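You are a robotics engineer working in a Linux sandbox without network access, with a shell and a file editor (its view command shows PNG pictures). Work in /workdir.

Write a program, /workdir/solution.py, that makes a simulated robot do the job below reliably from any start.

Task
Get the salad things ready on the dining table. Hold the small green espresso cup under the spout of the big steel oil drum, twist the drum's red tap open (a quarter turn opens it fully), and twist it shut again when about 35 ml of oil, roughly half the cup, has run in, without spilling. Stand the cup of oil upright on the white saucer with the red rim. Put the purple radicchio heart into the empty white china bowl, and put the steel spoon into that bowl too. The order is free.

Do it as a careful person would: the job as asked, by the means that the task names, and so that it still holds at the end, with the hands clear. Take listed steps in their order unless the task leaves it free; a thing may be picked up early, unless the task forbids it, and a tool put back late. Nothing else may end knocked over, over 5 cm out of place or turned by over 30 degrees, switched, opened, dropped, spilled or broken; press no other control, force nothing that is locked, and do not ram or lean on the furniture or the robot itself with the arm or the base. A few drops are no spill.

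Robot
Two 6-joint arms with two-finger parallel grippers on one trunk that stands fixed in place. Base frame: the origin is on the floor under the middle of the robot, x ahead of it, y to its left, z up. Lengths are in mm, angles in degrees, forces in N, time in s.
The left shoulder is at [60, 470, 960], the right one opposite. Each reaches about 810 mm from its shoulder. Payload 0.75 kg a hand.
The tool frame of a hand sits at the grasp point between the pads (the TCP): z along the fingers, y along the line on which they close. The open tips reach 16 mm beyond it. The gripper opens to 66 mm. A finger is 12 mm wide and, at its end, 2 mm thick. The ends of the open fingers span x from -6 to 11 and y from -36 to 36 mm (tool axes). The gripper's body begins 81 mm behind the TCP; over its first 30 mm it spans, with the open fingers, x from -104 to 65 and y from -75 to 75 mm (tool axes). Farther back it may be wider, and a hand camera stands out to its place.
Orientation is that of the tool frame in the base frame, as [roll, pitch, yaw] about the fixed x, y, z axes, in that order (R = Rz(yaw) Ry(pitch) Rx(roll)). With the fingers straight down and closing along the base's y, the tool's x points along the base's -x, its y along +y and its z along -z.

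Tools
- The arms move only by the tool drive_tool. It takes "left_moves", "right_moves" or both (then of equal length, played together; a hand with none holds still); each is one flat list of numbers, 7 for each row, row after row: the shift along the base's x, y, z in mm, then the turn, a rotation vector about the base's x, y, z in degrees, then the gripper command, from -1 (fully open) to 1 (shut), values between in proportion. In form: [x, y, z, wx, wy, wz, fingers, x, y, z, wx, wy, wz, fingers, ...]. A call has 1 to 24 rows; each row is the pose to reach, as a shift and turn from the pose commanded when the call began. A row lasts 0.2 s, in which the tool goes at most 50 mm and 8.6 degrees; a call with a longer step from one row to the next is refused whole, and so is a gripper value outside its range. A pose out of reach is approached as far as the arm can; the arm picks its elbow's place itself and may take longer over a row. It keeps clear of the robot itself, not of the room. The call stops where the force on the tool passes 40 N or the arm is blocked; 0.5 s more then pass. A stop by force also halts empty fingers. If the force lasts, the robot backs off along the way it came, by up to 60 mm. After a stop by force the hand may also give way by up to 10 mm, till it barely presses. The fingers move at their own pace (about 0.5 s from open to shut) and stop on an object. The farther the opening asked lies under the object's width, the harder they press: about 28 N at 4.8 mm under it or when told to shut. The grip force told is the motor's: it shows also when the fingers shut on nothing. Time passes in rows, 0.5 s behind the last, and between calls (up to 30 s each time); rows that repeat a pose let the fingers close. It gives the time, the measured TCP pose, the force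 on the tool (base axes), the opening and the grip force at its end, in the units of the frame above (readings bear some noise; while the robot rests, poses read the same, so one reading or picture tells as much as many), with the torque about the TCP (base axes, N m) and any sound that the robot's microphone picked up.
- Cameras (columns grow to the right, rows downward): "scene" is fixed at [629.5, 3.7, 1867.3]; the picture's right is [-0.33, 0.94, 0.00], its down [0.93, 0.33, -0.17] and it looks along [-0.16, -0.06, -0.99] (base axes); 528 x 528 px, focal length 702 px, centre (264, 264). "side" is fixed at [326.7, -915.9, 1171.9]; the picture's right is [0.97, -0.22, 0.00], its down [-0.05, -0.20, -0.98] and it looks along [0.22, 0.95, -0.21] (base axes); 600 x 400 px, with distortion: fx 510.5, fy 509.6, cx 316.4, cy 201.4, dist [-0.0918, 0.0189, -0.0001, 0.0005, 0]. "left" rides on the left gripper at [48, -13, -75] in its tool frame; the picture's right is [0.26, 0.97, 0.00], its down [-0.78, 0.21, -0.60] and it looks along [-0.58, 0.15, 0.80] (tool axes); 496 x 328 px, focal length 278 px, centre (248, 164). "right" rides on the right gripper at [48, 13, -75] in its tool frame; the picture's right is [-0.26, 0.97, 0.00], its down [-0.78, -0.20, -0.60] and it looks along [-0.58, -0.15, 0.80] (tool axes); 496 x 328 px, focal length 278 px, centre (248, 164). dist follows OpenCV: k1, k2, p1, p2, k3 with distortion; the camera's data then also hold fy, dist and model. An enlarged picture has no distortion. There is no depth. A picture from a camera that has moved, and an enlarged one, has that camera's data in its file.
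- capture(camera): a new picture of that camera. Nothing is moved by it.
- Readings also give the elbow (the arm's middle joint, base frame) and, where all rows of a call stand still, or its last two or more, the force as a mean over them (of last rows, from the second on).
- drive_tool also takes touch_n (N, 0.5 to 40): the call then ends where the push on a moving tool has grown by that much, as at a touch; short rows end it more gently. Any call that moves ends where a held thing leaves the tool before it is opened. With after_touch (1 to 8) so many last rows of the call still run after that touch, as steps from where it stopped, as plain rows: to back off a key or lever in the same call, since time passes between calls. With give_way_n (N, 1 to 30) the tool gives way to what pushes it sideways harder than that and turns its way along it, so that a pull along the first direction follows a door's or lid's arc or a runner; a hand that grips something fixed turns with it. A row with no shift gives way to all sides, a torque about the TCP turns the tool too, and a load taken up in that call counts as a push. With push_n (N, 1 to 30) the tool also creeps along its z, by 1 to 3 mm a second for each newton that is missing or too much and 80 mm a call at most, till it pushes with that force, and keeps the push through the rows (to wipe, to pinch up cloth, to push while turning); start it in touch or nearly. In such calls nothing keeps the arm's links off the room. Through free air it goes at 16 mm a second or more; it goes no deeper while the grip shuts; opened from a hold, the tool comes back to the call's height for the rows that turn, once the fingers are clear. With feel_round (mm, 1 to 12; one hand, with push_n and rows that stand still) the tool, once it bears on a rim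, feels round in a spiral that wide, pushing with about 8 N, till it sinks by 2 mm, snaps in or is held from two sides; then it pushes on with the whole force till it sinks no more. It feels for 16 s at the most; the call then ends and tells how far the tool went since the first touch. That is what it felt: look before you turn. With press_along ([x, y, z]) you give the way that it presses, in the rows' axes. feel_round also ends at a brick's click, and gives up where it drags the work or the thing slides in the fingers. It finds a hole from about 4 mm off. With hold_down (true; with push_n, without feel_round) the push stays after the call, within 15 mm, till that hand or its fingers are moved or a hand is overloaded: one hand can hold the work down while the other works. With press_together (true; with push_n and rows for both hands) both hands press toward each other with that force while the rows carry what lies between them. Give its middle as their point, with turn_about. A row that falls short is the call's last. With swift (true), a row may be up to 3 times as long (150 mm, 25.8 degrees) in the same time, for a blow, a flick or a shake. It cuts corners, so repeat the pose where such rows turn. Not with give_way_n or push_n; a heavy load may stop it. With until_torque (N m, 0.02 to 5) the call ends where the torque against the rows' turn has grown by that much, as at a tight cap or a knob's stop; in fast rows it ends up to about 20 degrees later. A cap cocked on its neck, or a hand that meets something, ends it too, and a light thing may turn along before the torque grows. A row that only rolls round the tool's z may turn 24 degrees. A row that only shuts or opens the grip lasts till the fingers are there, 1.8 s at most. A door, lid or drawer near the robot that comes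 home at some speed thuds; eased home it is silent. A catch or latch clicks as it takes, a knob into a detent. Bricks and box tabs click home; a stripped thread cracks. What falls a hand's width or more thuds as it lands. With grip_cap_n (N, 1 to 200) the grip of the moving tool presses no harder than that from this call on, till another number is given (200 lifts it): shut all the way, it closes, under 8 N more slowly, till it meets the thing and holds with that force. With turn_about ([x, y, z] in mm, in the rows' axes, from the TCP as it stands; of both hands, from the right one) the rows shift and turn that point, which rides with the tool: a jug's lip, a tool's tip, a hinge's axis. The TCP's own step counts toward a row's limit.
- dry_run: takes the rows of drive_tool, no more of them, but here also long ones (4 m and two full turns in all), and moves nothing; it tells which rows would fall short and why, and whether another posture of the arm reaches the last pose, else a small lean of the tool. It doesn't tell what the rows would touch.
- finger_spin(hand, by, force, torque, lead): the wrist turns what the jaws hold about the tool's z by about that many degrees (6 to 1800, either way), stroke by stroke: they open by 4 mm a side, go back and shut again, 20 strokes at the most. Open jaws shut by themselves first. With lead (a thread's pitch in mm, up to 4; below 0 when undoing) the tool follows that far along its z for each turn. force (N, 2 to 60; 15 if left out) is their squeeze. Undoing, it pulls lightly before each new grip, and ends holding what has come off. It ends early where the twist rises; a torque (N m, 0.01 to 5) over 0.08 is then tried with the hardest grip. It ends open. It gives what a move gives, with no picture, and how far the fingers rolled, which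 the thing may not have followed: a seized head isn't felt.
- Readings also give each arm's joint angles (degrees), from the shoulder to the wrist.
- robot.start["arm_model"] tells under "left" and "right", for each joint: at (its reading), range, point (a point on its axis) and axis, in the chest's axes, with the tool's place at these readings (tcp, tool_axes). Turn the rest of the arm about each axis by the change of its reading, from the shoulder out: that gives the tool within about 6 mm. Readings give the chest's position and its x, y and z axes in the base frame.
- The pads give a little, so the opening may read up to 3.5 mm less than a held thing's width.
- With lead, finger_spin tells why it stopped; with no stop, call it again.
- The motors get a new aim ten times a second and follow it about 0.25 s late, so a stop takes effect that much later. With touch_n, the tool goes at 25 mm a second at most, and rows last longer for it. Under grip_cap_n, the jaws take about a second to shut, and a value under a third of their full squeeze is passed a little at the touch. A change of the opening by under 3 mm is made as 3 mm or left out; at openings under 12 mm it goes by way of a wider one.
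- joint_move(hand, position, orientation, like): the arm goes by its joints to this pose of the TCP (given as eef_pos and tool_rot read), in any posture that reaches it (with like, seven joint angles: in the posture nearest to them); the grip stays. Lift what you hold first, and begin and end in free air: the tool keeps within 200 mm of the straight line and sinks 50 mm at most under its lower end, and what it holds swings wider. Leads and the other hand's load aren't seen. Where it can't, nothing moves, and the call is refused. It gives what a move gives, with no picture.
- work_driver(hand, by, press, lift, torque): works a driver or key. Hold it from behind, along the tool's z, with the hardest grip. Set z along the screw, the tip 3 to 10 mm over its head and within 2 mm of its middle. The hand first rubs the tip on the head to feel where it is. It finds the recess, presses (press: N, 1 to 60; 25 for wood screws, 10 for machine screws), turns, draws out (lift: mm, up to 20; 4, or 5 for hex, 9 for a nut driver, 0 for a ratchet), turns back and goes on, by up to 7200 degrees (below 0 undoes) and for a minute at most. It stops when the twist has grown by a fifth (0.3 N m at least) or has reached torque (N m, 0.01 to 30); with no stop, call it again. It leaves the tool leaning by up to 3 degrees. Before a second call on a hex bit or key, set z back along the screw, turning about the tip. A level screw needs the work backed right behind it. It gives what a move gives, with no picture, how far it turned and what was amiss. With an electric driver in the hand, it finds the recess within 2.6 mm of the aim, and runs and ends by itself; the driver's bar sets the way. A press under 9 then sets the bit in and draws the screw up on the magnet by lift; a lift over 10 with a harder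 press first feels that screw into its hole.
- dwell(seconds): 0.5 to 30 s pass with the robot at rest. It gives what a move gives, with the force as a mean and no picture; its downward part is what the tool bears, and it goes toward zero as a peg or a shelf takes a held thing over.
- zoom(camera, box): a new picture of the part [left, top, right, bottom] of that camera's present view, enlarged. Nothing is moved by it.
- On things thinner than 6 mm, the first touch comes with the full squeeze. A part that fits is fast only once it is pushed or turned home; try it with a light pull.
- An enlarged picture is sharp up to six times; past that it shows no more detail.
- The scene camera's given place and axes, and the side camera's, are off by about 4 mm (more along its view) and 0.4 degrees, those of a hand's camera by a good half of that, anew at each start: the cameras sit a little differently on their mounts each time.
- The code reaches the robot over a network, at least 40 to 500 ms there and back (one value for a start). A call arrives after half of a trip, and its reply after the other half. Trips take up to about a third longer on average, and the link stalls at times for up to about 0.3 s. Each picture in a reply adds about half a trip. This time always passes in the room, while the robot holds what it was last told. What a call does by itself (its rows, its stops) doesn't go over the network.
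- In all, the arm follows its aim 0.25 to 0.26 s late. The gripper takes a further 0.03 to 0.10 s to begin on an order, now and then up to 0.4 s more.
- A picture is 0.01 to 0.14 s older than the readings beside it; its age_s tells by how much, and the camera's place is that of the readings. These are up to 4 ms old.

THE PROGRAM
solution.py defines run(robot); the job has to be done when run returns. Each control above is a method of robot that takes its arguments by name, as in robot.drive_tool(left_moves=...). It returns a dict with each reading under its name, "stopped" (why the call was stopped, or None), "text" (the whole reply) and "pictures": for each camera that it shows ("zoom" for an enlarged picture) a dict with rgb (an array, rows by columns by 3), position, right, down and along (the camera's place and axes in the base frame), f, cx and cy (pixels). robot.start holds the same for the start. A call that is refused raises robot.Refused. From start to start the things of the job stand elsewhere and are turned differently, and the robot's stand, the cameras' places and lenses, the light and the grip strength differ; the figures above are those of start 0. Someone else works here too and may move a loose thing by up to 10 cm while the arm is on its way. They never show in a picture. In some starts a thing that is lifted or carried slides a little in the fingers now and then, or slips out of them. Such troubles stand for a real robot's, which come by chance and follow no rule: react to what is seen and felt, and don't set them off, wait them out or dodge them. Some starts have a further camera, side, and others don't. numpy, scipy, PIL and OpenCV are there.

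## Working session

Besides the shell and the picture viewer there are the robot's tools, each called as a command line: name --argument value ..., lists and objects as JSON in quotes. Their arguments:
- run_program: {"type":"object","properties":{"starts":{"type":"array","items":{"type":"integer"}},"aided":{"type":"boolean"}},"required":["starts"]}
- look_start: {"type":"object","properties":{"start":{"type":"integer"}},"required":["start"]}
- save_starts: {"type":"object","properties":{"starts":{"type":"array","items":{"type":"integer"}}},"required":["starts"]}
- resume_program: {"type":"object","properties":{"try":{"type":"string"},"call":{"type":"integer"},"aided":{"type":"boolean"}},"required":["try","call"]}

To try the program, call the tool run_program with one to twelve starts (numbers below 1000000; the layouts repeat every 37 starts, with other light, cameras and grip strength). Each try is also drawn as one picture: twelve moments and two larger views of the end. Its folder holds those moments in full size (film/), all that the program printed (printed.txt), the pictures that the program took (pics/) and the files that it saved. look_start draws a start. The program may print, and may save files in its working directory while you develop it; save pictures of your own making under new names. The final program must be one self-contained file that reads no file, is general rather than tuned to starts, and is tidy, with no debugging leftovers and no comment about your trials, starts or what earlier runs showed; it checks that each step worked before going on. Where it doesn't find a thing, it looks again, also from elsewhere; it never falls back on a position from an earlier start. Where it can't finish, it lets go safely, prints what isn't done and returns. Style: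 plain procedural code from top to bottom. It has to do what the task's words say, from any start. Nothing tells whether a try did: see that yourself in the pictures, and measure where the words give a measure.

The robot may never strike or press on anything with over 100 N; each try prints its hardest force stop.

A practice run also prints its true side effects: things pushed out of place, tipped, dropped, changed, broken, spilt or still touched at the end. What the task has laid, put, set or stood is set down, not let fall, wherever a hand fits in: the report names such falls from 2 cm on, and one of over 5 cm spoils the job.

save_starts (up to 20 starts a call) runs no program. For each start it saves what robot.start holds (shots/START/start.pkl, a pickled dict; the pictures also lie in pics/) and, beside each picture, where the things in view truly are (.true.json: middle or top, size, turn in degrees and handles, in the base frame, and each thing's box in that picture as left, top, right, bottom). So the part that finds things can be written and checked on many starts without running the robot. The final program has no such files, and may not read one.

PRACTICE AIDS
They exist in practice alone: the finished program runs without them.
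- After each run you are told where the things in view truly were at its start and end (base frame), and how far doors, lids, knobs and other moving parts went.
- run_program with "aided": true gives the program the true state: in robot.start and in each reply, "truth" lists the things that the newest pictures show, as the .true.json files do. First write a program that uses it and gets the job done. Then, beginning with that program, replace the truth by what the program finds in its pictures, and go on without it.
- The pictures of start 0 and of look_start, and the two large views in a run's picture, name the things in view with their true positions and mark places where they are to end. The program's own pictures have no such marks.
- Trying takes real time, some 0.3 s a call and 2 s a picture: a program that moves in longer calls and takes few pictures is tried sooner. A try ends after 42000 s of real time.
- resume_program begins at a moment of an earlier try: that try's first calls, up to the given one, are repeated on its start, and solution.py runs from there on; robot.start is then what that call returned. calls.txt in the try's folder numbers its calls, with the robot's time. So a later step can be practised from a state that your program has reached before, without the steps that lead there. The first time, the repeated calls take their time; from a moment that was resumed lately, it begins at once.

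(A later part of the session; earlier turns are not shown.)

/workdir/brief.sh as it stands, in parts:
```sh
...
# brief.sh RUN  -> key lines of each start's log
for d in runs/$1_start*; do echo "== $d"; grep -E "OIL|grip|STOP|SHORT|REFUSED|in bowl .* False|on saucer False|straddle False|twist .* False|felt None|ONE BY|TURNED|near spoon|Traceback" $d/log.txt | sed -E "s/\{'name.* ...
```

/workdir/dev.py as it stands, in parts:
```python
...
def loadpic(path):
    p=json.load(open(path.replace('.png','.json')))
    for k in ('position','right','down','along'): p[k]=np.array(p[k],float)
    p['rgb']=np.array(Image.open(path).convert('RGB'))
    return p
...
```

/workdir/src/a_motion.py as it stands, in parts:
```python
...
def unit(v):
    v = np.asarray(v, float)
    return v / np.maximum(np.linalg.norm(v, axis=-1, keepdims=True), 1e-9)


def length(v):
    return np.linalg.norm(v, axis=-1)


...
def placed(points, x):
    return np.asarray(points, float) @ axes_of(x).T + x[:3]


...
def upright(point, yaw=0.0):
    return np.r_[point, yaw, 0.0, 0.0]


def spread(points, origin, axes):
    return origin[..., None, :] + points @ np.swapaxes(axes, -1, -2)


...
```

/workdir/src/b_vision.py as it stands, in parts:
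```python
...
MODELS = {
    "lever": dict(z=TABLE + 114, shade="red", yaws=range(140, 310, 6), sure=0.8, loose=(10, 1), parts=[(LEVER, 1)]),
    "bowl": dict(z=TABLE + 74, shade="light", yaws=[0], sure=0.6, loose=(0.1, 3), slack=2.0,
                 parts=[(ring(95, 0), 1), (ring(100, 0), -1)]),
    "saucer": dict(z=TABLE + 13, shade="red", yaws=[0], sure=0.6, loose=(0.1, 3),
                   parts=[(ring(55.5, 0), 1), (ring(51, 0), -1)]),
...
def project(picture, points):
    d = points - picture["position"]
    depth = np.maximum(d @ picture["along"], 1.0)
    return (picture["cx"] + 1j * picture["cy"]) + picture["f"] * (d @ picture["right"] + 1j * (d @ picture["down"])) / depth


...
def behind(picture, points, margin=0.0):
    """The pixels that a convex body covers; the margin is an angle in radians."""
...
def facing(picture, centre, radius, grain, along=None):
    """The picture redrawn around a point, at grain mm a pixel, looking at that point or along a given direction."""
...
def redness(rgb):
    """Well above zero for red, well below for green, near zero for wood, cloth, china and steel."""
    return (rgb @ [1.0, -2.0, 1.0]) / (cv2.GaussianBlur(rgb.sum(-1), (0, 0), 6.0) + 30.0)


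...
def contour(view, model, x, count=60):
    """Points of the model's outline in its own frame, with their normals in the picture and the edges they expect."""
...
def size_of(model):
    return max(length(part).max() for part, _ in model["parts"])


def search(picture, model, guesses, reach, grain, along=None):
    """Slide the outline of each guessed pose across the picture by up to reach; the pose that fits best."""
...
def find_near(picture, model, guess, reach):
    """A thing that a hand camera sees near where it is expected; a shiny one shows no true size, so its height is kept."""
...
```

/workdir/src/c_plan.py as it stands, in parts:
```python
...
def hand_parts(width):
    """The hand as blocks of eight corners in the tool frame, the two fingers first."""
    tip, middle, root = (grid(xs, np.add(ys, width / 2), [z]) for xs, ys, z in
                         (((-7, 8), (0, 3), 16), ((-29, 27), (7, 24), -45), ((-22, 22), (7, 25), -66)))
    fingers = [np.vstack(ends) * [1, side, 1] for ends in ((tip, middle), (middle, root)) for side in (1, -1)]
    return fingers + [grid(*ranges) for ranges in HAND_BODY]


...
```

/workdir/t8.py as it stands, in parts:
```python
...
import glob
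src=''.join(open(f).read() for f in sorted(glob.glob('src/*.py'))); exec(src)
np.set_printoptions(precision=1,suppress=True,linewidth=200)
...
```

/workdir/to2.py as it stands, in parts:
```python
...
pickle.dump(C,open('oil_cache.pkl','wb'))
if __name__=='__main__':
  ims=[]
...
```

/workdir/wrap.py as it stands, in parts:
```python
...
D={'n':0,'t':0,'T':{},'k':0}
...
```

View /tmp/m.png

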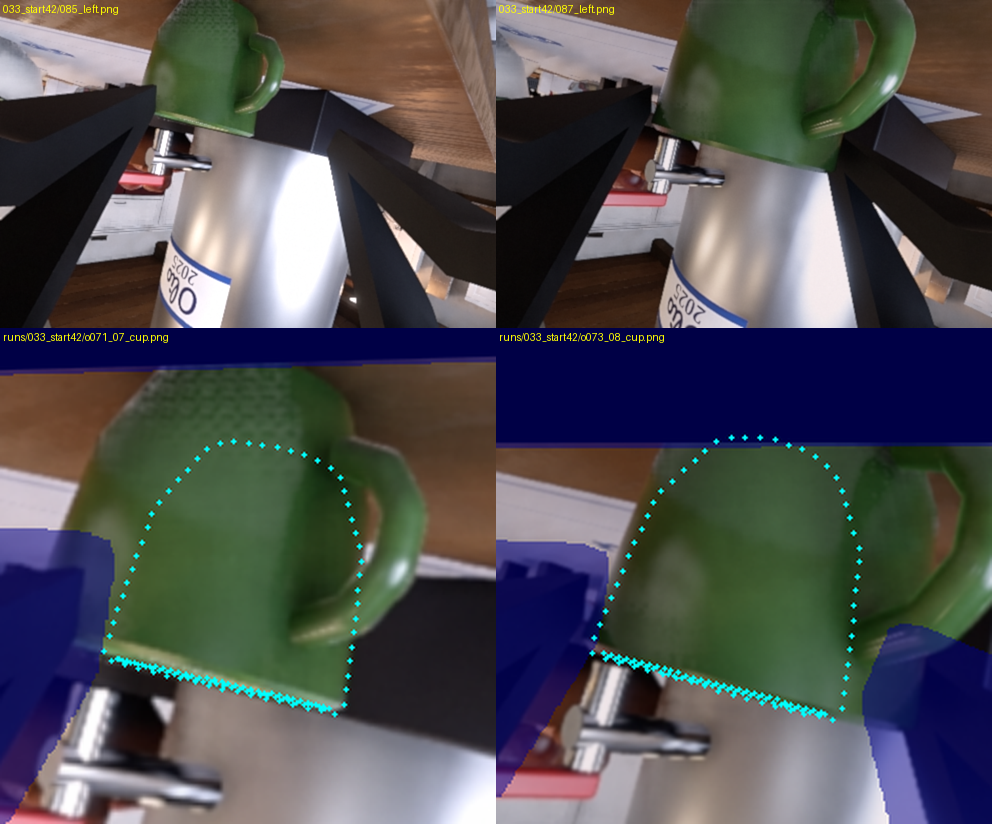

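```bash
cd /workdir && cat runs/033_start42/pics/085_left.json; cat dev.py | head -40; sed -n 60,100p runs/033_start42/calls.txt | cut -c1-120; ls runs | tr '\n' ' '
```

```text
{"position": [324.2, 142.3, 848.7], "right": [0.0762, 0.9717, -0.2235], "down": [-0.0828, 0.2295, 0.9698], "along": [0.9936, -0.0553, 0.0979], "f": 277.7, "cx": 248.0, "cy": 164.0, "age_s": 0.021}import json,pickle,numpy as np,cv2
from PIL import Image
def load(s):
    st=pickle.load(open(f'shots/{s}/start.pkl','rb'))
    T={}
    for c in st['pictures']:
        T[c]={t['name']:t for t in json.load(open(f'shots/{s}/pics/000_{c}.true.json'))['things']}
    return st,T
def loadpic(path):
    p=json.load(open(path.replace('.png','.json')))
    for k in ('position','right','down','along'): p[k]=np.array(p[k],float)
    p['rgb']=np.array(Image.open(path).convert('RGB'))
    return p
def proj(p,P):
    d=np.asarray(P,float)-p['position']
    x=d@p['right']/(d@p['along']); y=d@p['down']/(d@p['along'])
    if 'dist' in p:
        k=p['dist']; r2=x*x+y*y; s=1+k[0]*r2+k[1]*r2*r2
        return np.stack([p['cx']+p['f']*x*s,p['cy']+p['fy']*y*s],-1)
    return np.stack([p['cx']+p['f']*x,p['cy']+p['f']*y],-1)
def ray(p,uv):
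    uv=np.asarray(uv,float)
    x=(uv[...,0]-p['cx'])/p['f']; y=(uv[...,1]-p['cy'])/p.get('fy',p['f'])
    if 'dist' in p:
        k=p['dist']; x0,y0=x,y
        for _ in range(8):
            r2=x*x+y*y; s=1+k[0]*r2+k[1]*r2*r2; x,y=x0/s,y0/s
    return x[...,None]*p['right']+y[...,None]*p['down']+p['along']
def onz(p,uv,z):
    r=ray(p,uv); return p['position']+r*((z-p['position'][2])/r[...,2])[...,None]
def ortho(p,z,x0,x1,y0,y1,s=1.0):
    X,Y=np.meshgrid(np.arange(x1,x0,-1/s),np.arange(y1,y0,-1/s),indexing='ij')
    uv=proj(p,np.stack([X,Y,np.full_like(X,z)],-1)).astype(np.float32)
    return cv2.remap(p['rgb'],uv[...,0]-.5,uv[...,1]-.5,cv2.INTER_CUBIC)
60 105.2 s drive_tool
61 106.2 s drive_tool
62 107.1 s joint_move
63 107.2 s zoom
64 107.5 s zoom
65 107.8 s zoom
66 108.1 s zoom
67 108.5 s zoom
68 114.1 s drive_tool
69 115.5 s drive_tool
70 117.1 s drive_tool
71 117.2 s capture
72 119.2 s drive_tool
73 119.3 s capture
74 121.4 s drive_tool
75 124.4 s drive_tool
76 126.7 s drive_tool
77 131.4 s drive_tool
78 133.4 s drive_tool
79 135.0 s drive_tool
80 136.6 s drive_tool
81 138.2 s drive_tool
82 139.9 s drive_tool
83 141.7 s drive_tool
84 142.7 s drive_tool
85 144.3 s drive_tool
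86 144.4 s zoom
87 147.4 s drive_tool
88 148.9 s drive_tool
89 151.8 s drive_tool
90 153.8 s drive_tool
91 155.8 s drive_tool
92 156.8 s drive_tool
93 157.8 s drive_tool
94 159.0 s drive_tool
95 161.6 s drive_tool
96 161.7 s zoom
97 164.5 s drive_tool
98 166.5 s drive_tool
99 168.9 s drive_tool
100 169.9 s drive_tool
003_start0 004_start0 005_start0 005_start1 006_start1 007_start1 008_start1 009_start1 010_start1 011_start1 012_start1 013_start1 014_start1 015_start1 016_start1 017_start0 017_start12 017_start7 018_start7 019_start1 019_start7 020_start1 020_start7 021_start1 022_start7 023_start7 024_start0 024_start10 024_start14 024_start3 025_start1 026_start10 026_start15 026_start26 026_start3 027_start10 028_start10 029_start3 030_start10 030_start26 031_start37 031_start38 031_start46 031_start49 031_start56 031_start63 033_start38 033_start39 033_start41 033_start42 033_start43 033_start63 
```

```bash
cd /workdir && cat > tcup.py <<'EOF'
import glob,re,sys,pickle,numpy as np
src=''.join(open(f).read() for f in sorted(glob.glob('src/*.py')))
exec(src)
from dev import loadpic
from PIL import Image
np.set_printoptions(precision=1,suppress=True,linewidth=200)
def nums(s): return np.array([float(v) for v in re.findall(r'-?\d+\.?\d*',s)])
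def tool_of(p,hand):
    s=1 if hand=='left' else -1
    M=np.array([[0.26*s,0.97,0],[-0.78,0.21*s,-0.6],[-0.58,0.15*s,0.8]]).T
    C=np.array([p['right'],p['down'],p['along']]).T
    U,_,V=np.linalg.svd(C@M.T); R=U@V
    return p['position']-R@[48,-13*s,-75],R
def cases():
    out=[]
    for d in sorted(glob.glob('runs/0[23]*')):
        if int(d[5:8])<24: continue
        pics=[f for f in sorted(glob.glob(d+'/pics/*_left.png')) if '000_' not in f]
        try: L=[l for l in open(d+'/log.txt') if 'near cup' in l and ' true ' in l]
        except: continue
        L=[l for l in L if abs(nums(l.split('near cup')[1])[3])>0.01 or nums(l.split('near cup')[1])[2]<832]
        if len(L)!=len(pics): print('skip',d,len(L),len(pics)); continue
        for f,l in zip(pics,L):
            p=loadpic(f); tcp,R=tool_of(p,'left')
            p['seen']=~np.any([behind(p,spread(part,tcp,R),0.03) for part in hand_parts(66)[:2]],0)
            out.append((f,p,nums(l.split('near cup')[1])[:6],nums(l.split('true')[1])[:4],float(re.search(r'q(\d\.\d+)',l)[1])))
    return out
def overlay(p,model,x,size=200):
    rad=size_of(model)+20
    v=facing(p,x[:3],rad,2*rad/size); im=np.clip(v['rgb'],0,255).astype(np.uint8); im[~v['seen']]=im[~v['seen']]//2+np.uint8([0,0,70])
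    for a in project(v,placed(contour(v,model,x)[0],x)): cv2.circle(im,(int(a.real),int(a.imag)),1,(0,255,255),-1)
    return cv2.resize(im,(size,size))
if __name__=='__main__':
    C=cases(); print(len(C))
    rng=np.random.default_rng(0); ims=[]; bad=0
    for i,(f,p,old,true,q) in enumerate(C):
        res=[]
        first=length(true[:3]-p['position'])>128
        for k in range(3):
            g=upright(true[:3]+np.r_[rng.uniform(-10,10,2),0] if first else old[:3]+rng.uniform(-4,4,3),true[3])
            x,qq=find_near(p,MODELS['cup'],g,45. if first else 15.); res.append(np.r_[x[:3]-true[:3],qq*100])
        res=np.array(res); sp=np.ptp(res[:,:3],axis=0).max()
        print(i,f[5:],'F' if first else ' ',f'{length(true[:3]-p["position"]):.0f}','old',old[:3]-true[:3],q,'new',np.median(res,0),f'spread {sp:.1f}','<<<' if sp>4 or res[:,3].min()<65 else '')
        im=overlay(p,MODELS['cup'],x); cv2.putText(im,str(i),(2,14),0,.5,(255,255,0)); ims.append(im)
    while len(ims)%9: ims.append(0*ims[0])
    Image.fromarray(np.vstack([np.hstack(ims[i:i+9]) for i in range(0,len(ims),9)])).save('/tmp/cups.png')
EOF
time python tcup.py
```

```text
skip runs/026_start15 7 4
skip runs/026_start26 5 2
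skip runs/026_start3 5 2
skip runs/029_start3 0 1
skip runs/030_start10 5 2
skip runs/030_start26 5 2
skip runs/031_start37 5 2
skip runs/031_start38 5 2
skip runs/031_start46 5 2
skip runs/031_start49 5 2
skip runs/031_start56 4 2
skip runs/033_start38 7 4
skip runs/033_start41 5 2
skip runs/033_start43 5 2
34
0 026_start10/pics/153_left.png F 145 old [ 0.5 15.5  2.3] 0.87 new [ 1.5 15.5  1.1 88.7] spread 1.3 
1 026_start10/pics/155_left.png   122 old [ 3.8 14.1  1.5] 0.75 new [ 3.4 14.1  1.4 72.8] spread 0.2 
2 026_start10/pics/233_left.png F 146 old [ 5.6 14.6  3.8] 0.72 new [ 6.2 14.1  3.8 73.3] spread 0.1 
3 026_start10/pics/235_left.png   122 old [ 6.8 12.6  4.2] 0.8 new [ 6.5 12.7  4.1 81.7] spread 0.1 
4 026_start10/pics/406_left.png F 149 old [-9.9  4.2  8. ] 0.93 new [-15.5 -37.    5.   96.7] spread 0.0 
5 026_start10/pics/408_left.png   121 old [-4.3  2.7 -1.3] 0.82 new [ 0.9 11.4  0.  31.2] spread 4.2 <<<
6 026_start10/pics/434_left.png F 400 old [2.4 1.8 9.1] 0.97 new [ 63.3  -0.2 -11.4  36.1] spread 1.5 <<<
7 026_start10/pics/451_left.png F 400 old [3.  1.7 7. ] 1.0 new [53.1  7.4 -8.4 48.1] spread 4.5 <<<
8 031_start63/pics/109_left.png F 156 old [ 6.5 23.9 -3.7] 0.91 new [ 6.5 23.9 -3.7 90.9] spread 0.0 
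9 031_start63/pics/111_left.png   117 old [ 7.6 22.3 -1. ] 0.75 new [ 8.  22.1 -1.1 75. ] spread 0.9 
10 031_start63/pics/149_left.png F 156 old [ 6.3 18.7 -5.5] 0.84 new [ 7.7 19.  -5.8 82.5] spread 2.9 
11 031_start63/pics/151_left.png   116 old [ 8.7 16.8 -1. ] 0.82 new [ 9.  16.9 -0.5 80.8] spread 0.1 
12 031_start63/pics/192_left.png F 153 old [ 8.5 19.3 -1.6] 0.77 new [10.3 18.9 -3.3 78.4] spread 1.3 
13 031_start63/pics/194_left.png   116 old [13.8 15.8  1.6] 0.74 new [14.7 15.7  1.7 74.2] spread 0.1 
14 031_start63/pics/234_left.png F 153 old [10.5 18.7  1.7] 0.8 new [10.9 18.6  1.6 78.7] spread 0.1 
15 031_start63/pics/236_left.png   120 old [11.8 15.2  3.4] 0.81 new [ 8.  16.5  4.2 78.8] spread 0.7 
16 031_start63/pics/275_left.png F 153 old [10.6 18.6  0.3] 0.94 new [10.8 18.5  0.5 93.3] spread 0.5 
17 031_start63/pics/277_left.png   120 old [ 9.1 17.8  4.1] 0.78 new [ 9.9 17.7  4.  78.3] spread 1.2 
18 033_start39/pics/090_left.png F 143 old [ -8.7 -12.    6. ] 0.92 new [ -8.7 -12.    6.   92. ] spread 0.1 
19 033_start39/pics/092_left.png   126 old [ -9.9 -11.1   7.2] 0.79 new [ -9.7 -11.1   7.   76.1] spread 0.1 
20 033_start42/pics/085_left.png F 148 old [ 30.4 -21.9   7.9] 0.57 new [ 31.  -22.    7.9  57.6] spread 0.1 <<<
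21 033_start42/pics/087_left.png   99 old [ 16.6 -24.9   9.2] 0.59 new [ 16.3 -24.9   9.2  66.1] spread 16.0 <<<
22 033_start42/pics/135_left.png F 146 old [ -9.2 -15.5   0.8] 0.74 new [ -9.1 -15.6   0.8  74.7] spread 0.1 
23 033_start42/pics/137_left.png   121 old [ -5.4 -15.8   4.1] 0.77 new [ -5.2 -16.    5.2  68.3] spread 0.1 
24 033_start63/pics/165_left.png F 156 old [ 4.  23.6 -2.5] 0.89 new [ 5.  23.8 -3.3 91.7] spread 2.7 
25 033_start63/pics/167_left.png   119 old [ 7.8 21.7 -1.5] 0.75 new [ 8.9 21.6 -2.2 77.3] spread 1.1 
26 033_start63/pics/208_left.png F 155 old [ 9.9 22.3 -3.5] 0.78 new [10.3 22.3 -3.5 77.7] spread 0.8 
27 033_start63/pics/210_left.png   114 old [11.5 18.3 -1. ] 0.78 new [14.1 18.2 -1.2 77.5] spread 3.7 
28 033_start63/pics/252_left.png F 155 old [ 8.7 18.1 -1.9] 0.95 new [ 8.4 18.1 -1.8 94.8] spread 1.6 
29 033_start63/pics/254_left.png   117 old [ 9.2 16.1  2.4] 0.79 new [ 6.6 16.3  2.8 79.7] spread 2.1 
30 033_start63/pics/298_left.png F 153 old [10.2 18.4  1. ] 0.77 new [10.7 18.2  0.9 78.9] spread 0.2 
31 033_start63/pics/300_left.png   120 old [ 8.9 16.9  3.7] 0.81 new [ 8.1 17.1  4.  79.1] spread 0.7 
32 033_start63/pics/342_left.png F 152 old [10.6 18.4 -0.6] 0.78 new [11.6 17.9 -0.3 78.7] spread 0.3 
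33 033_start63/pics/344_left.png   117 old [10.8 16.4  2.1] 0.75 new [10.5 16.3  2.2 76.3] spread 1.4 
real	0m7.557s
user	0m6.856s
sys	0m0.559s
```

```bash
cd /workdir && python - <<'EOF'
s=open('tcup.py').read()
s=s.replace("""        try: L=[l for l in open(d+'/log.txt') if 'near cup' in l and ' true ' in l]
        except: continue
        L=[l for l in L if abs(nums(l.split('near cup')[1])[3])>0.01 or nums(l.split('near cup')[1])[2]<832]
""","""        if d.endswith('026_start10'): continue
        try: A=open(d+'/log.txt').readlines()
        except: continue
        L=[l for l,n in zip(A,A[1:]) if 'near cup' in l and ' true ' in l and 'OIL' not in n]
""")
open('tcup.py','w').write(s)
EOF
time python tcup.py | cut -c1-130
```

```text
skip runs/029_start3 0 1
56
0 026_start15/pics/076_left.png F 158 old [-2.9  2.4  2.4] 1.0 new [ -2.8   2.3   2.4 100. ] spread 0.0 
1 026_start15/pics/078_left.png F 128 old [-2.1  1.2  1.8] 1.0 new [ -2.    1.2   1.8 100. ] spread 0.1 
2 026_start15/pics/100_left.png F 154 old [-5.4 -4.5  2.2] 0.76 new [-5.5 -4.5  2.2 75.8] spread 0.1 
3 026_start15/pics/102_left.png   123 old [-3.5 -5.4  2.3] 0.75 new [-3.6 -5.3  2.2 75. ] spread 0.8 
4 026_start26/pics/105_left.png F 153 old [ 3.5 27.3 -6. ] 0.96 new [ 3.4 27.3 -6.  97.9] spread 0.0 
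5 026_start26/pics/107_left.png   122 old [ 4.3 25.3 -3. ] 0.77 new [ 4.3 25.3 -3.1 77.5] spread 0.1 
6 026_start3/pics/101_left.png F 155 old [-3.9  0.6  2.3] 0.82 new [-3.6  0.5  2.2 82.5] spread 0.5 
7 026_start3/pics/103_left.png   125 old [-1.2  0.4  1.5] 0.98 new [-2.   0.4  2.  99.1] spread 1.0 
8 030_start10/pics/086_left.png F 145 old [ 2.2 15.1  0.6] 0.91 new [ 2.1 15.1  0.7 89.6] spread 1.5 
9 030_start10/pics/088_left.png   121 old [ 3.9 14.   2.3] 0.73 new [ 3.7 14.1  2.4 74.4] spread 0.1 
10 030_start26/pics/098_left.png F 153 old [ 3.7 27.2 -5.5] 0.99 new [ 3.6 27.2 -5.4 97.9] spread 0.0 
11 030_start26/pics/100_left.png   123 old [ 4.7 25.3 -2.5] 0.76 new [ 4.8 25.2 -2.5 75. ] spread 1.0 
12 031_start37/pics/085_left.png F 143 old [ -4.9 -11.6   1.4] 0.98 new [ -4.8 -11.6   1.3  98.9] spread 0.1 
13 031_start37/pics/087_left.png   124 old [ -5.4 -11.4   1.6] 0.75 new [ -5.4 -11.4   1.6  74.6] spread 0.4 
14 031_start38/pics/091_left.png F 155 old [-6.8 10.8  2.3] 0.73 new [-6.2 10.8  2.  74.2] spread 2.1 
15 031_start38/pics/093_left.png   127 old [-3.4  9.9  1.8] 0.73 new [-3.7 10.   1.8 72.5] spread 0.6 
16 031_start46/pics/086_left.png F 149 old [-0.8 37.4 -9. ] 1.05 new [ -0.8  37.4  -9.  103.4] spread 0.1 
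17 031_start46/pics/088_left.png   127 old [ 2.4 35.1 -4.3] 0.75 new [ 2.3 35.1 -4.2 75. ] spread 0.1 
18 031_start49/pics/087_left.png F 155 old [-2.8 16.  -1.1] 0.89 new [-2.9 15.8 -1.1 88.9] spread 0.1 
19 031_start49/pics/089_left.png   126 old [-1.5 14.5  0.7] 0.76 new [-1.8 14.6  0.7 75. ] spread 0.1 
20 031_start56/pics/092_left.png F 147 old [-3.4 -4.4  7.2] 0.75 new [-3.4 -4.5  7.2 75. ] spread 0.5 
21 031_start56/pics/094_left.png   118 old [-3.9 -2.3  7.1] 0.73 new [-3.9 -2.   7.1 72.6] spread 0.2 
22 031_start63/pics/109_left.png F 156 old [ 6.5 23.9 -3.7] 0.91 new [ 6.4 23.8 -3.7 90.9] spread 0.8 
23 031_start63/pics/111_left.png   117 old [ 7.6 22.3 -1. ] 0.75 new [ 8.  22.2 -1.1 75. ] spread 0.7 
24 031_start63/pics/149_left.png F 156 old [ 6.3 18.7 -5.5] 0.84 new [ 6.6 18.7 -5.7 85.4] spread 1.4 
25 031_start63/pics/151_left.png   116 old [ 8.7 16.8 -1. ] 0.82 new [ 8.8 16.9 -0.6 81.7] spread 0.6 
26 031_start63/pics/192_left.png F 153 old [ 8.5 19.3 -1.6] 0.77 new [10.2 18.9 -3.5 78.4] spread 2.1 
27 031_start63/pics/194_left.png   116 old [13.8 15.8  1.6] 0.74 new [14.4 15.7  1.  76.7] spread 1.0 
28 031_start63/pics/234_left.png F 153 old [10.5 18.7  1.7] 0.8 new [11.1 18.5  1.7 77.5] spread 1.8 
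29 031_start63/pics/236_left.png   120 old [11.8 15.2  3.4] 0.81 new [ 8.  16.5  4.2 78.8] spread 0.2 
30 031_start63/pics/275_left.png F 153 old [10.6 18.6  0.3] 0.94 new [10.8 18.6  0.3 95.6] spread 0.1 
31 031_start63/pics/277_left.png   120 old [ 9.1 17.8  4.1] 0.78 new [ 9.4 17.7  4.4 77.3] spread 1.6 
32 033_start38/pics/092_left.png F 152 old [-5.  10.5  2.1] 0.81 new [-3.4 10.4  0.7 83. ] spread 24.7 <<<
33 033_start38/pics/094_left.png   127 old [-4.2 10.   2.2] 0.75 new [-3.9  9.8  2.2 75.2] spread 0.3 
34 033_start38/pics/119_left.png F 156 old [ 0.6 11.8  4.1] 0.75 new [ 1.3 11.7  2.9 75. ] spread 0.5 
35 033_start38/pics/121_left.png   124 old [ 1.8 10.4  4. ] 0.74 new [ 1.7 10.5  4.  74.1] spread 0.2 
36 033_start39/pics/090_left.png F 143 old [ -8.7 -12.    6. ] 0.92 new [ -8.7 -12.    6.   92.9] spread 0.0 
37 033_start39/pics/092_left.png   126 old [ -9.9 -11.1   7.2] 0.79 new [ -9.9 -11.1   7.1  78.6] spread 0.3 
38 033_start41/pics/086_left.png F 159 old [-0.1  4.2 -4.2] 0.93 new [-5.3  3.5 -3.8 91.9] spread 0.1 
39 033_start41/pics/088_left.png   119 old [-4.3  2.5 -0.9] 0.73 new [-5.3  2.9 -1.2 71.7] spread 0.3 
40 033_start42/pics/085_left.png F 148 old [ 30.4 -21.9   7.9] 0.57 new [ 31.1 -22.    7.9  57.6] spread 0.1 <<<
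41 033_start42/pics/087_left.png   99 old [ 16.6 -24.9   9.2] 0.59 new [ 16.6 -24.9   9.2  63.3] spread 11.5 <<<
42 033_start42/pics/135_left.png F 146 old [ -9.2 -15.5   0.8] 0.74 new [ -9.2 -15.5   0.8  74.7] spread 0.0 
43 033_start42/pics/137_left.png   121 old [ -5.4 -15.8   4.1] 0.77 new [ -5.3 -15.9   5.   68.3] spread 2.0 
44 033_start43/pics/088_left.png F 153 old [-6.8 -5.  -2.3] 0.99 new [-7.5 -4.5 -2.2 98.1] spread 0.7 
45 033_start43/pics/090_left.png   124 old [-5.6 -5.2 -1.2] 0.77 new [-7.1 -4.3 -1.3 75.7] spread 2.3 
46 033_start63/pics/165_left.png F 156 old [ 4.  23.6 -2.5] 0.89 new [ 6.4 24.  -4.2 89.7] spread 0.4 
47 033_start63/pics/167_left.png   119 old [ 7.8 21.7 -1.5] 0.75 new [ 8.8 21.6 -2.2 76.7] spread 0.1 
48 033_start63/pics/208_left.png F 155 old [ 9.9 22.3 -3.5] 0.78 new [10.4 22.3 -3.5 77.7] spread 0.2 
49 033_start63/pics/210_left.png   114 old [11.5 18.3 -1. ] 0.78 new [14.5 18.2 -1.2 77.5] spread 3.6 
50 033_start63/pics/252_left.png F 155 old [ 8.7 18.1 -1.9] 0.95 new [ 8.4 18.1 -1.8 94.7] spread 1.6 
51 033_start63/pics/254_left.png   117 old [ 9.2 16.1  2.4] 0.79 new [ 9.1 16.1  2.4 79.2] spread 3.0 
52 033_start63/pics/298_left.png F 153 old [10.2 18.4  1. ] 0.77 new [10.7 18.2  0.9 78.9] spread 0.2 
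53 033_start63/pics/300_left.png   120 old [ 8.9 16.9  3.7] 0.81 new [ 8.2 17.1  4.  79.8] spread 0.5 
54 033_start63/pics/342_left.png F 152 old [10.6 18.4 -0.6] 0.78 new [11.1 18.1  0.  77.7] spread 0.4 
55 033_start63/pics/344_left.png   117 old [10.8 16.4  2.1] 0.75 new [10.5 16.3  2.2 76.3] spread 0.1 
real	0m10.966s
user	0m10.189s
sys	0m0.790s
```

View /tmp/cups.png

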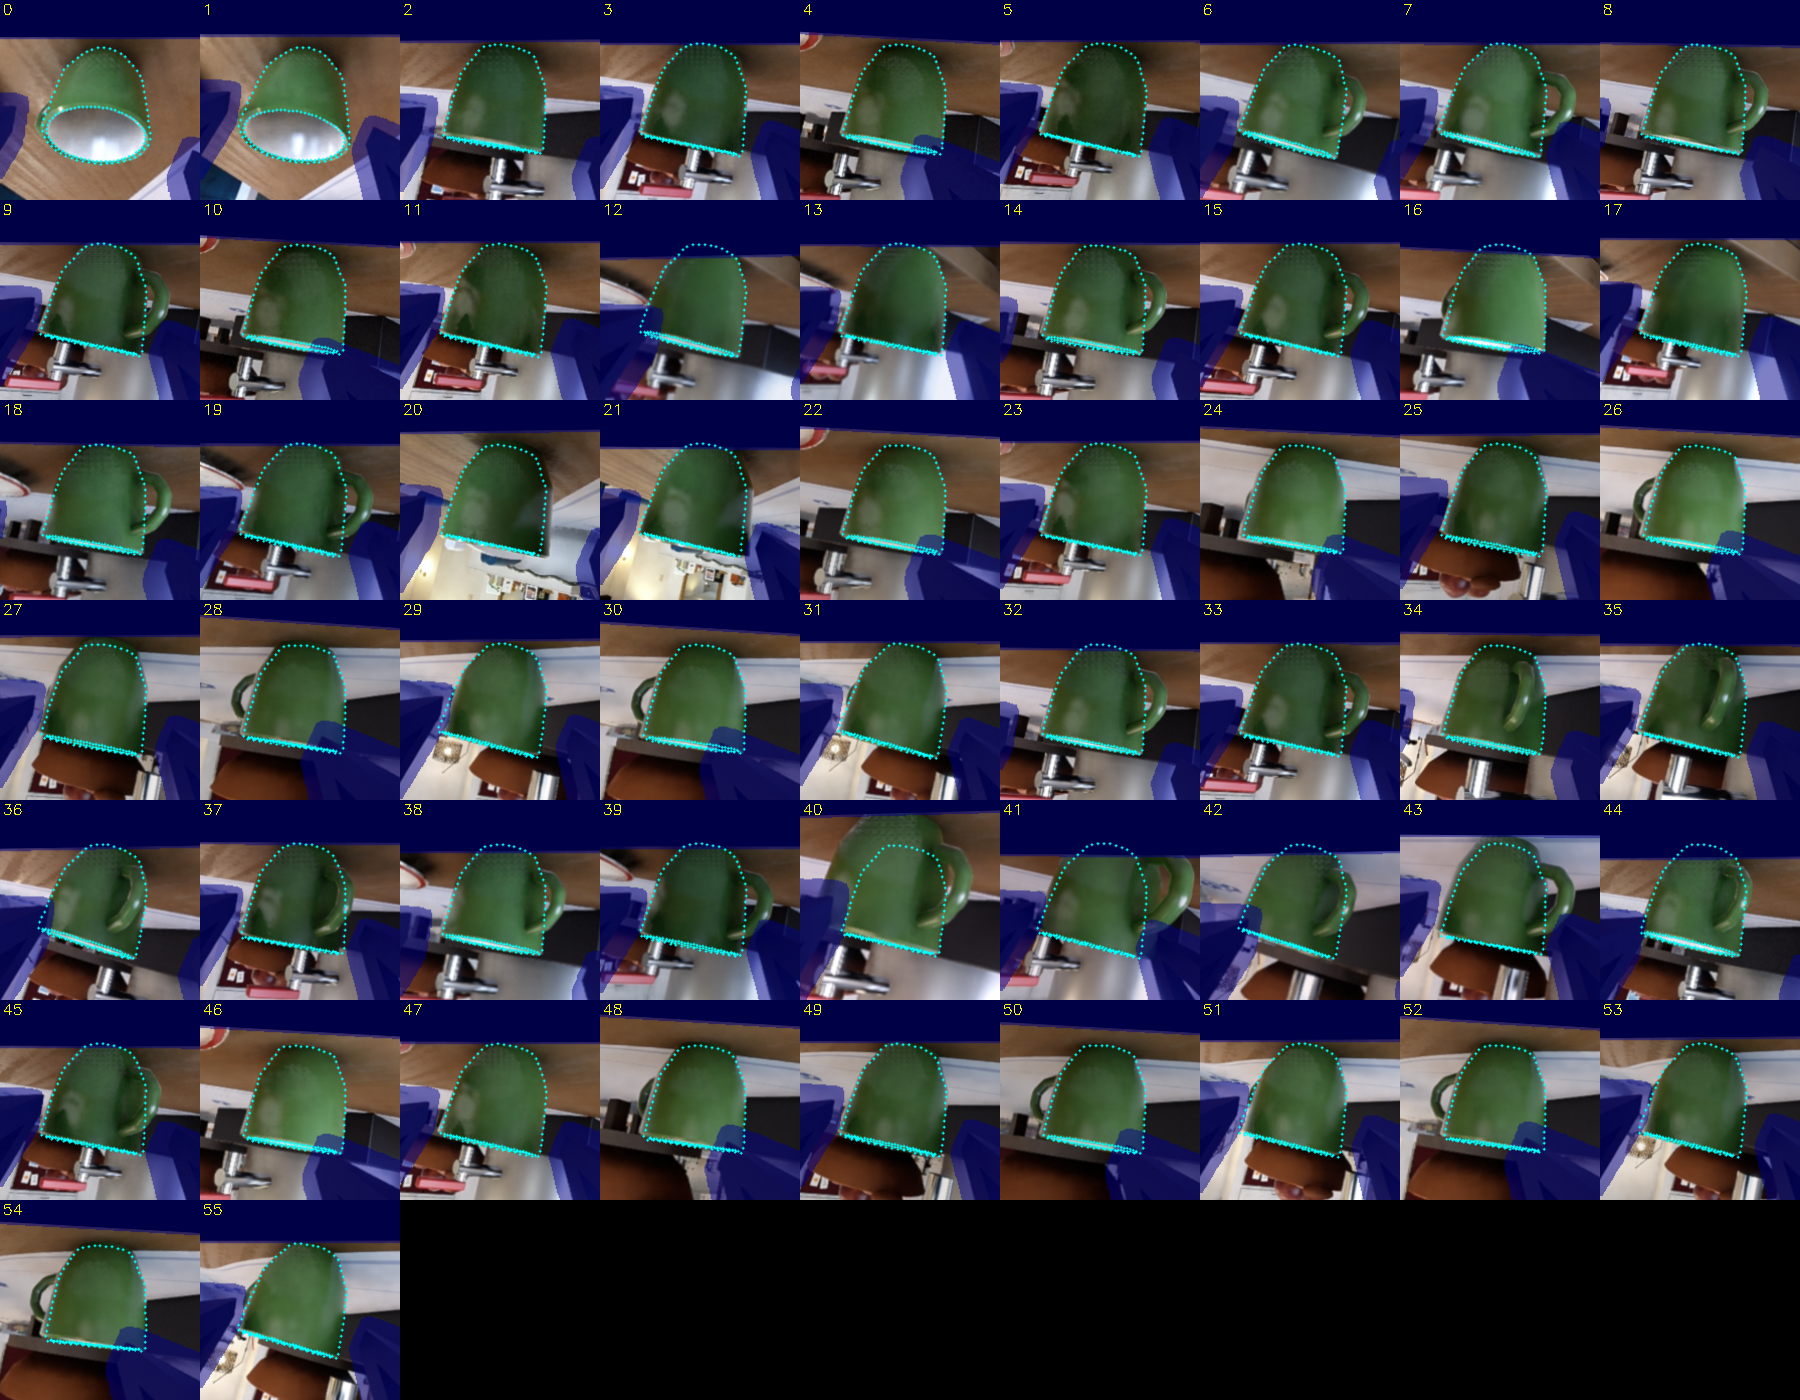

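```bash
cd /workdir && cat > tcup2.py <<'EOF'
exec(open('tcup.py').read().split("if __name__")[0])
C=cases()
import types
def make_edges(fn):
    def edges(view, shade, blur):
        layers=fn(view['rgb'])
        down, right = np.gradient(np.atleast_3d(cv2.GaussianBlur(layers, (0, 0), blur)), axis=(0, 1))
        slope = (right + 1j * down) * blur / 0.12
        slope = slope[..., 0] * np.abs(slope[..., 0])
        return view["seen"] * slope / (np.abs(slope) + 1)
    return edges
G={'plain':lambda rgb:9*np.maximum(-redness(rgb),-0.02),'tanh':lambda rgb:1.5*np.tanh(6*np.maximum(-redness(rgb),-0.02)),
   'tanh2':lambda rgb:np.tanh(9*np.maximum(-redness(rgb),-0.02)),'clip':lambda rgb:9*np.clip(-redness(rgb),-0.02,0.15)}
for gname in G:
  for body in (0,1):
    edges=make_edges(G[gname]); M=dict(MODELS['cup']); 
    if body: M['parts']=M['parts'][:1]
    rng=np.random.default_rng(0); bad=[]; Q=[]; D=[]; pair=[]; prev=None
    for i,(f,p,old,true,q) in enumerate(C):
        if i==41: continue
        first=length(true[:3]-p['position'])>129
        res=[]
        for k in range(5):
            g=upright(true[:3]+np.r_[rng.uniform(-12,12,2),0] if first else old[:3]+rng.uniform(-4,4,3),true[3])
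            x,qq=find_near(p,M,g,45. if first else 15.); res.append(np.r_[x[:3]-true[:3],qq])
        res=np.array(res); med=np.median(res,0); Q.append(res[:,3].min())
        if i==40: print('   case40',res.round(2).tolist())
        else:
            D.append((med[:3]+true[:3]-old[:3])@unit(true[:3]-p['position']))
            if length(res[:,:3]+true[:3]-old[:3]).max()>8: bad.append((i,round(float(length(res[:,:3]+true[:3]-old[:3]).max())),round(float(res[:,3].min()),2)))
    print(gname,body,'bad',bad,'Qmin',np.sort(Q)[:6].round(2).tolist(),'depth shift',np.mean(D).round(1),np.std(D).round(1))
EOF
time python tcup2.py
```

```text
skip runs/029_start3 0 1
   case40 [[30.63, -21.98, 7.91, 0.59], [31.16, -21.99, 7.92, 0.58], [-11.03, -19.34, 7.73, 0.74], [-10.57, -19.34, 6.76, 0.75], [30.98, -21.98, 7.93, 0.58]]
plain 0 bad [] Qmin [0.58, 0.68, 0.72, 0.72, 0.72, 0.72] depth shift 0.0 1.0
   case40 [[-10.24, -19.43, 6.49, 0.95], [-10.27, -19.42, 6.43, 0.95], [-9.54, -19.69, 6.17, 0.95], [-9.5, -19.7, 6.26, 0.98], [-10.22, -19.44, 6.55, 0.95]]
plain 1 bad [(24, 11, 1.0), (26, 9, 1.0), (30, 8, 1.0), (38, 10, 0.91), (39, 10, 0.91), (50, 9, 0.98)] Qmin [0.91, 0.91, 0.93, 0.95, 0.95, 0.96] depth shift 2.8 2.8
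   case40 [[-12.41, -18.77, 7.84, 0.7], [40.22, -21.99, 8.2, 0.48], [-12.08, -18.96, 7.91, 0.7], [-11.9, -18.98, 7.88, 0.74], [20.0, -20.88, 8.09, 0.52]]
tanh 0 bad [] Qmin [0.48, 0.53, 0.55, 0.61, 0.66, 0.67] depth shift -2.4 1.5
   case40 [[-11.47, -18.96, 6.79, 0.93], [-11.46, -18.95, 6.78, 0.95], [-11.41, -18.98, 6.83, 0.95], [-10.94, -19.19, 6.67, 0.95], [-11.45, -18.98, 6.84, 0.93]]
tanh 1 bad [] Qmin [0.85, 0.9, 0.92, 0.93, 0.93, 0.93] depth shift -0.3 2.0
   case40 [[12.45, -20.29, 8.2, 0.5], [43.05, -21.87, 8.37, 0.48], [-12.64, -18.8, 8.04, 0.69], [-13.13, -18.52, 7.97, 0.7], [41.94, -21.83, 8.37, 0.47]]
tanh2 0 bad [(16, 30, 0.66), (20, 8, 0.75), (38, 10, 0.81), (42, 32, 0.48)] Qmin [0.47, 0.48, 0.52, 0.54, 0.54, 0.55] depth shift -3.3 1.8
   case40 [[-12.11, -18.78, 7.09, 0.88], [-11.64, -18.93, 6.78, 0.9], [-12.06, -18.79, 7.1, 0.91], [-11.67, -18.88, 6.55, 0.95], [-11.68, -18.86, 6.51, 0.95]]
tanh2 1 bad [] Qmin [0.85, 0.88, 0.88, 0.91, 0.92, 0.92] depth shift -1.2 2.0
   case40 [[-12.12, -18.77, 7.84, 0.72], [43.62, -22.16, 8.11, 0.48], [-11.79, -18.99, 7.91, 0.7], [-11.79, -18.89, 7.87, 0.73], [30.42, -21.42, 8.07, 0.48]]
clip 0 bad [] Qmin [0.48, 0.51, 0.53, 0.55, 0.58, 0.59] depth shift -2.2 1.4
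   case40 [[-11.25, -18.98, 6.85, 0.93], [-10.55, -19.26, 6.73, 0.95], [-11.22, -18.98, 6.85, 0.95], [-10.62, -19.26, 6.75, 0.91], [-10.63, -19.24, 6.78, 0.91]]
clip 1 bad [] Qmin [0.85, 0.86, 0.9, 0.91, 0.92, 0.92] depth shift -0.1 1.9
real	1m36.818s
user	1m30.210s
sys	0m6.112s
```

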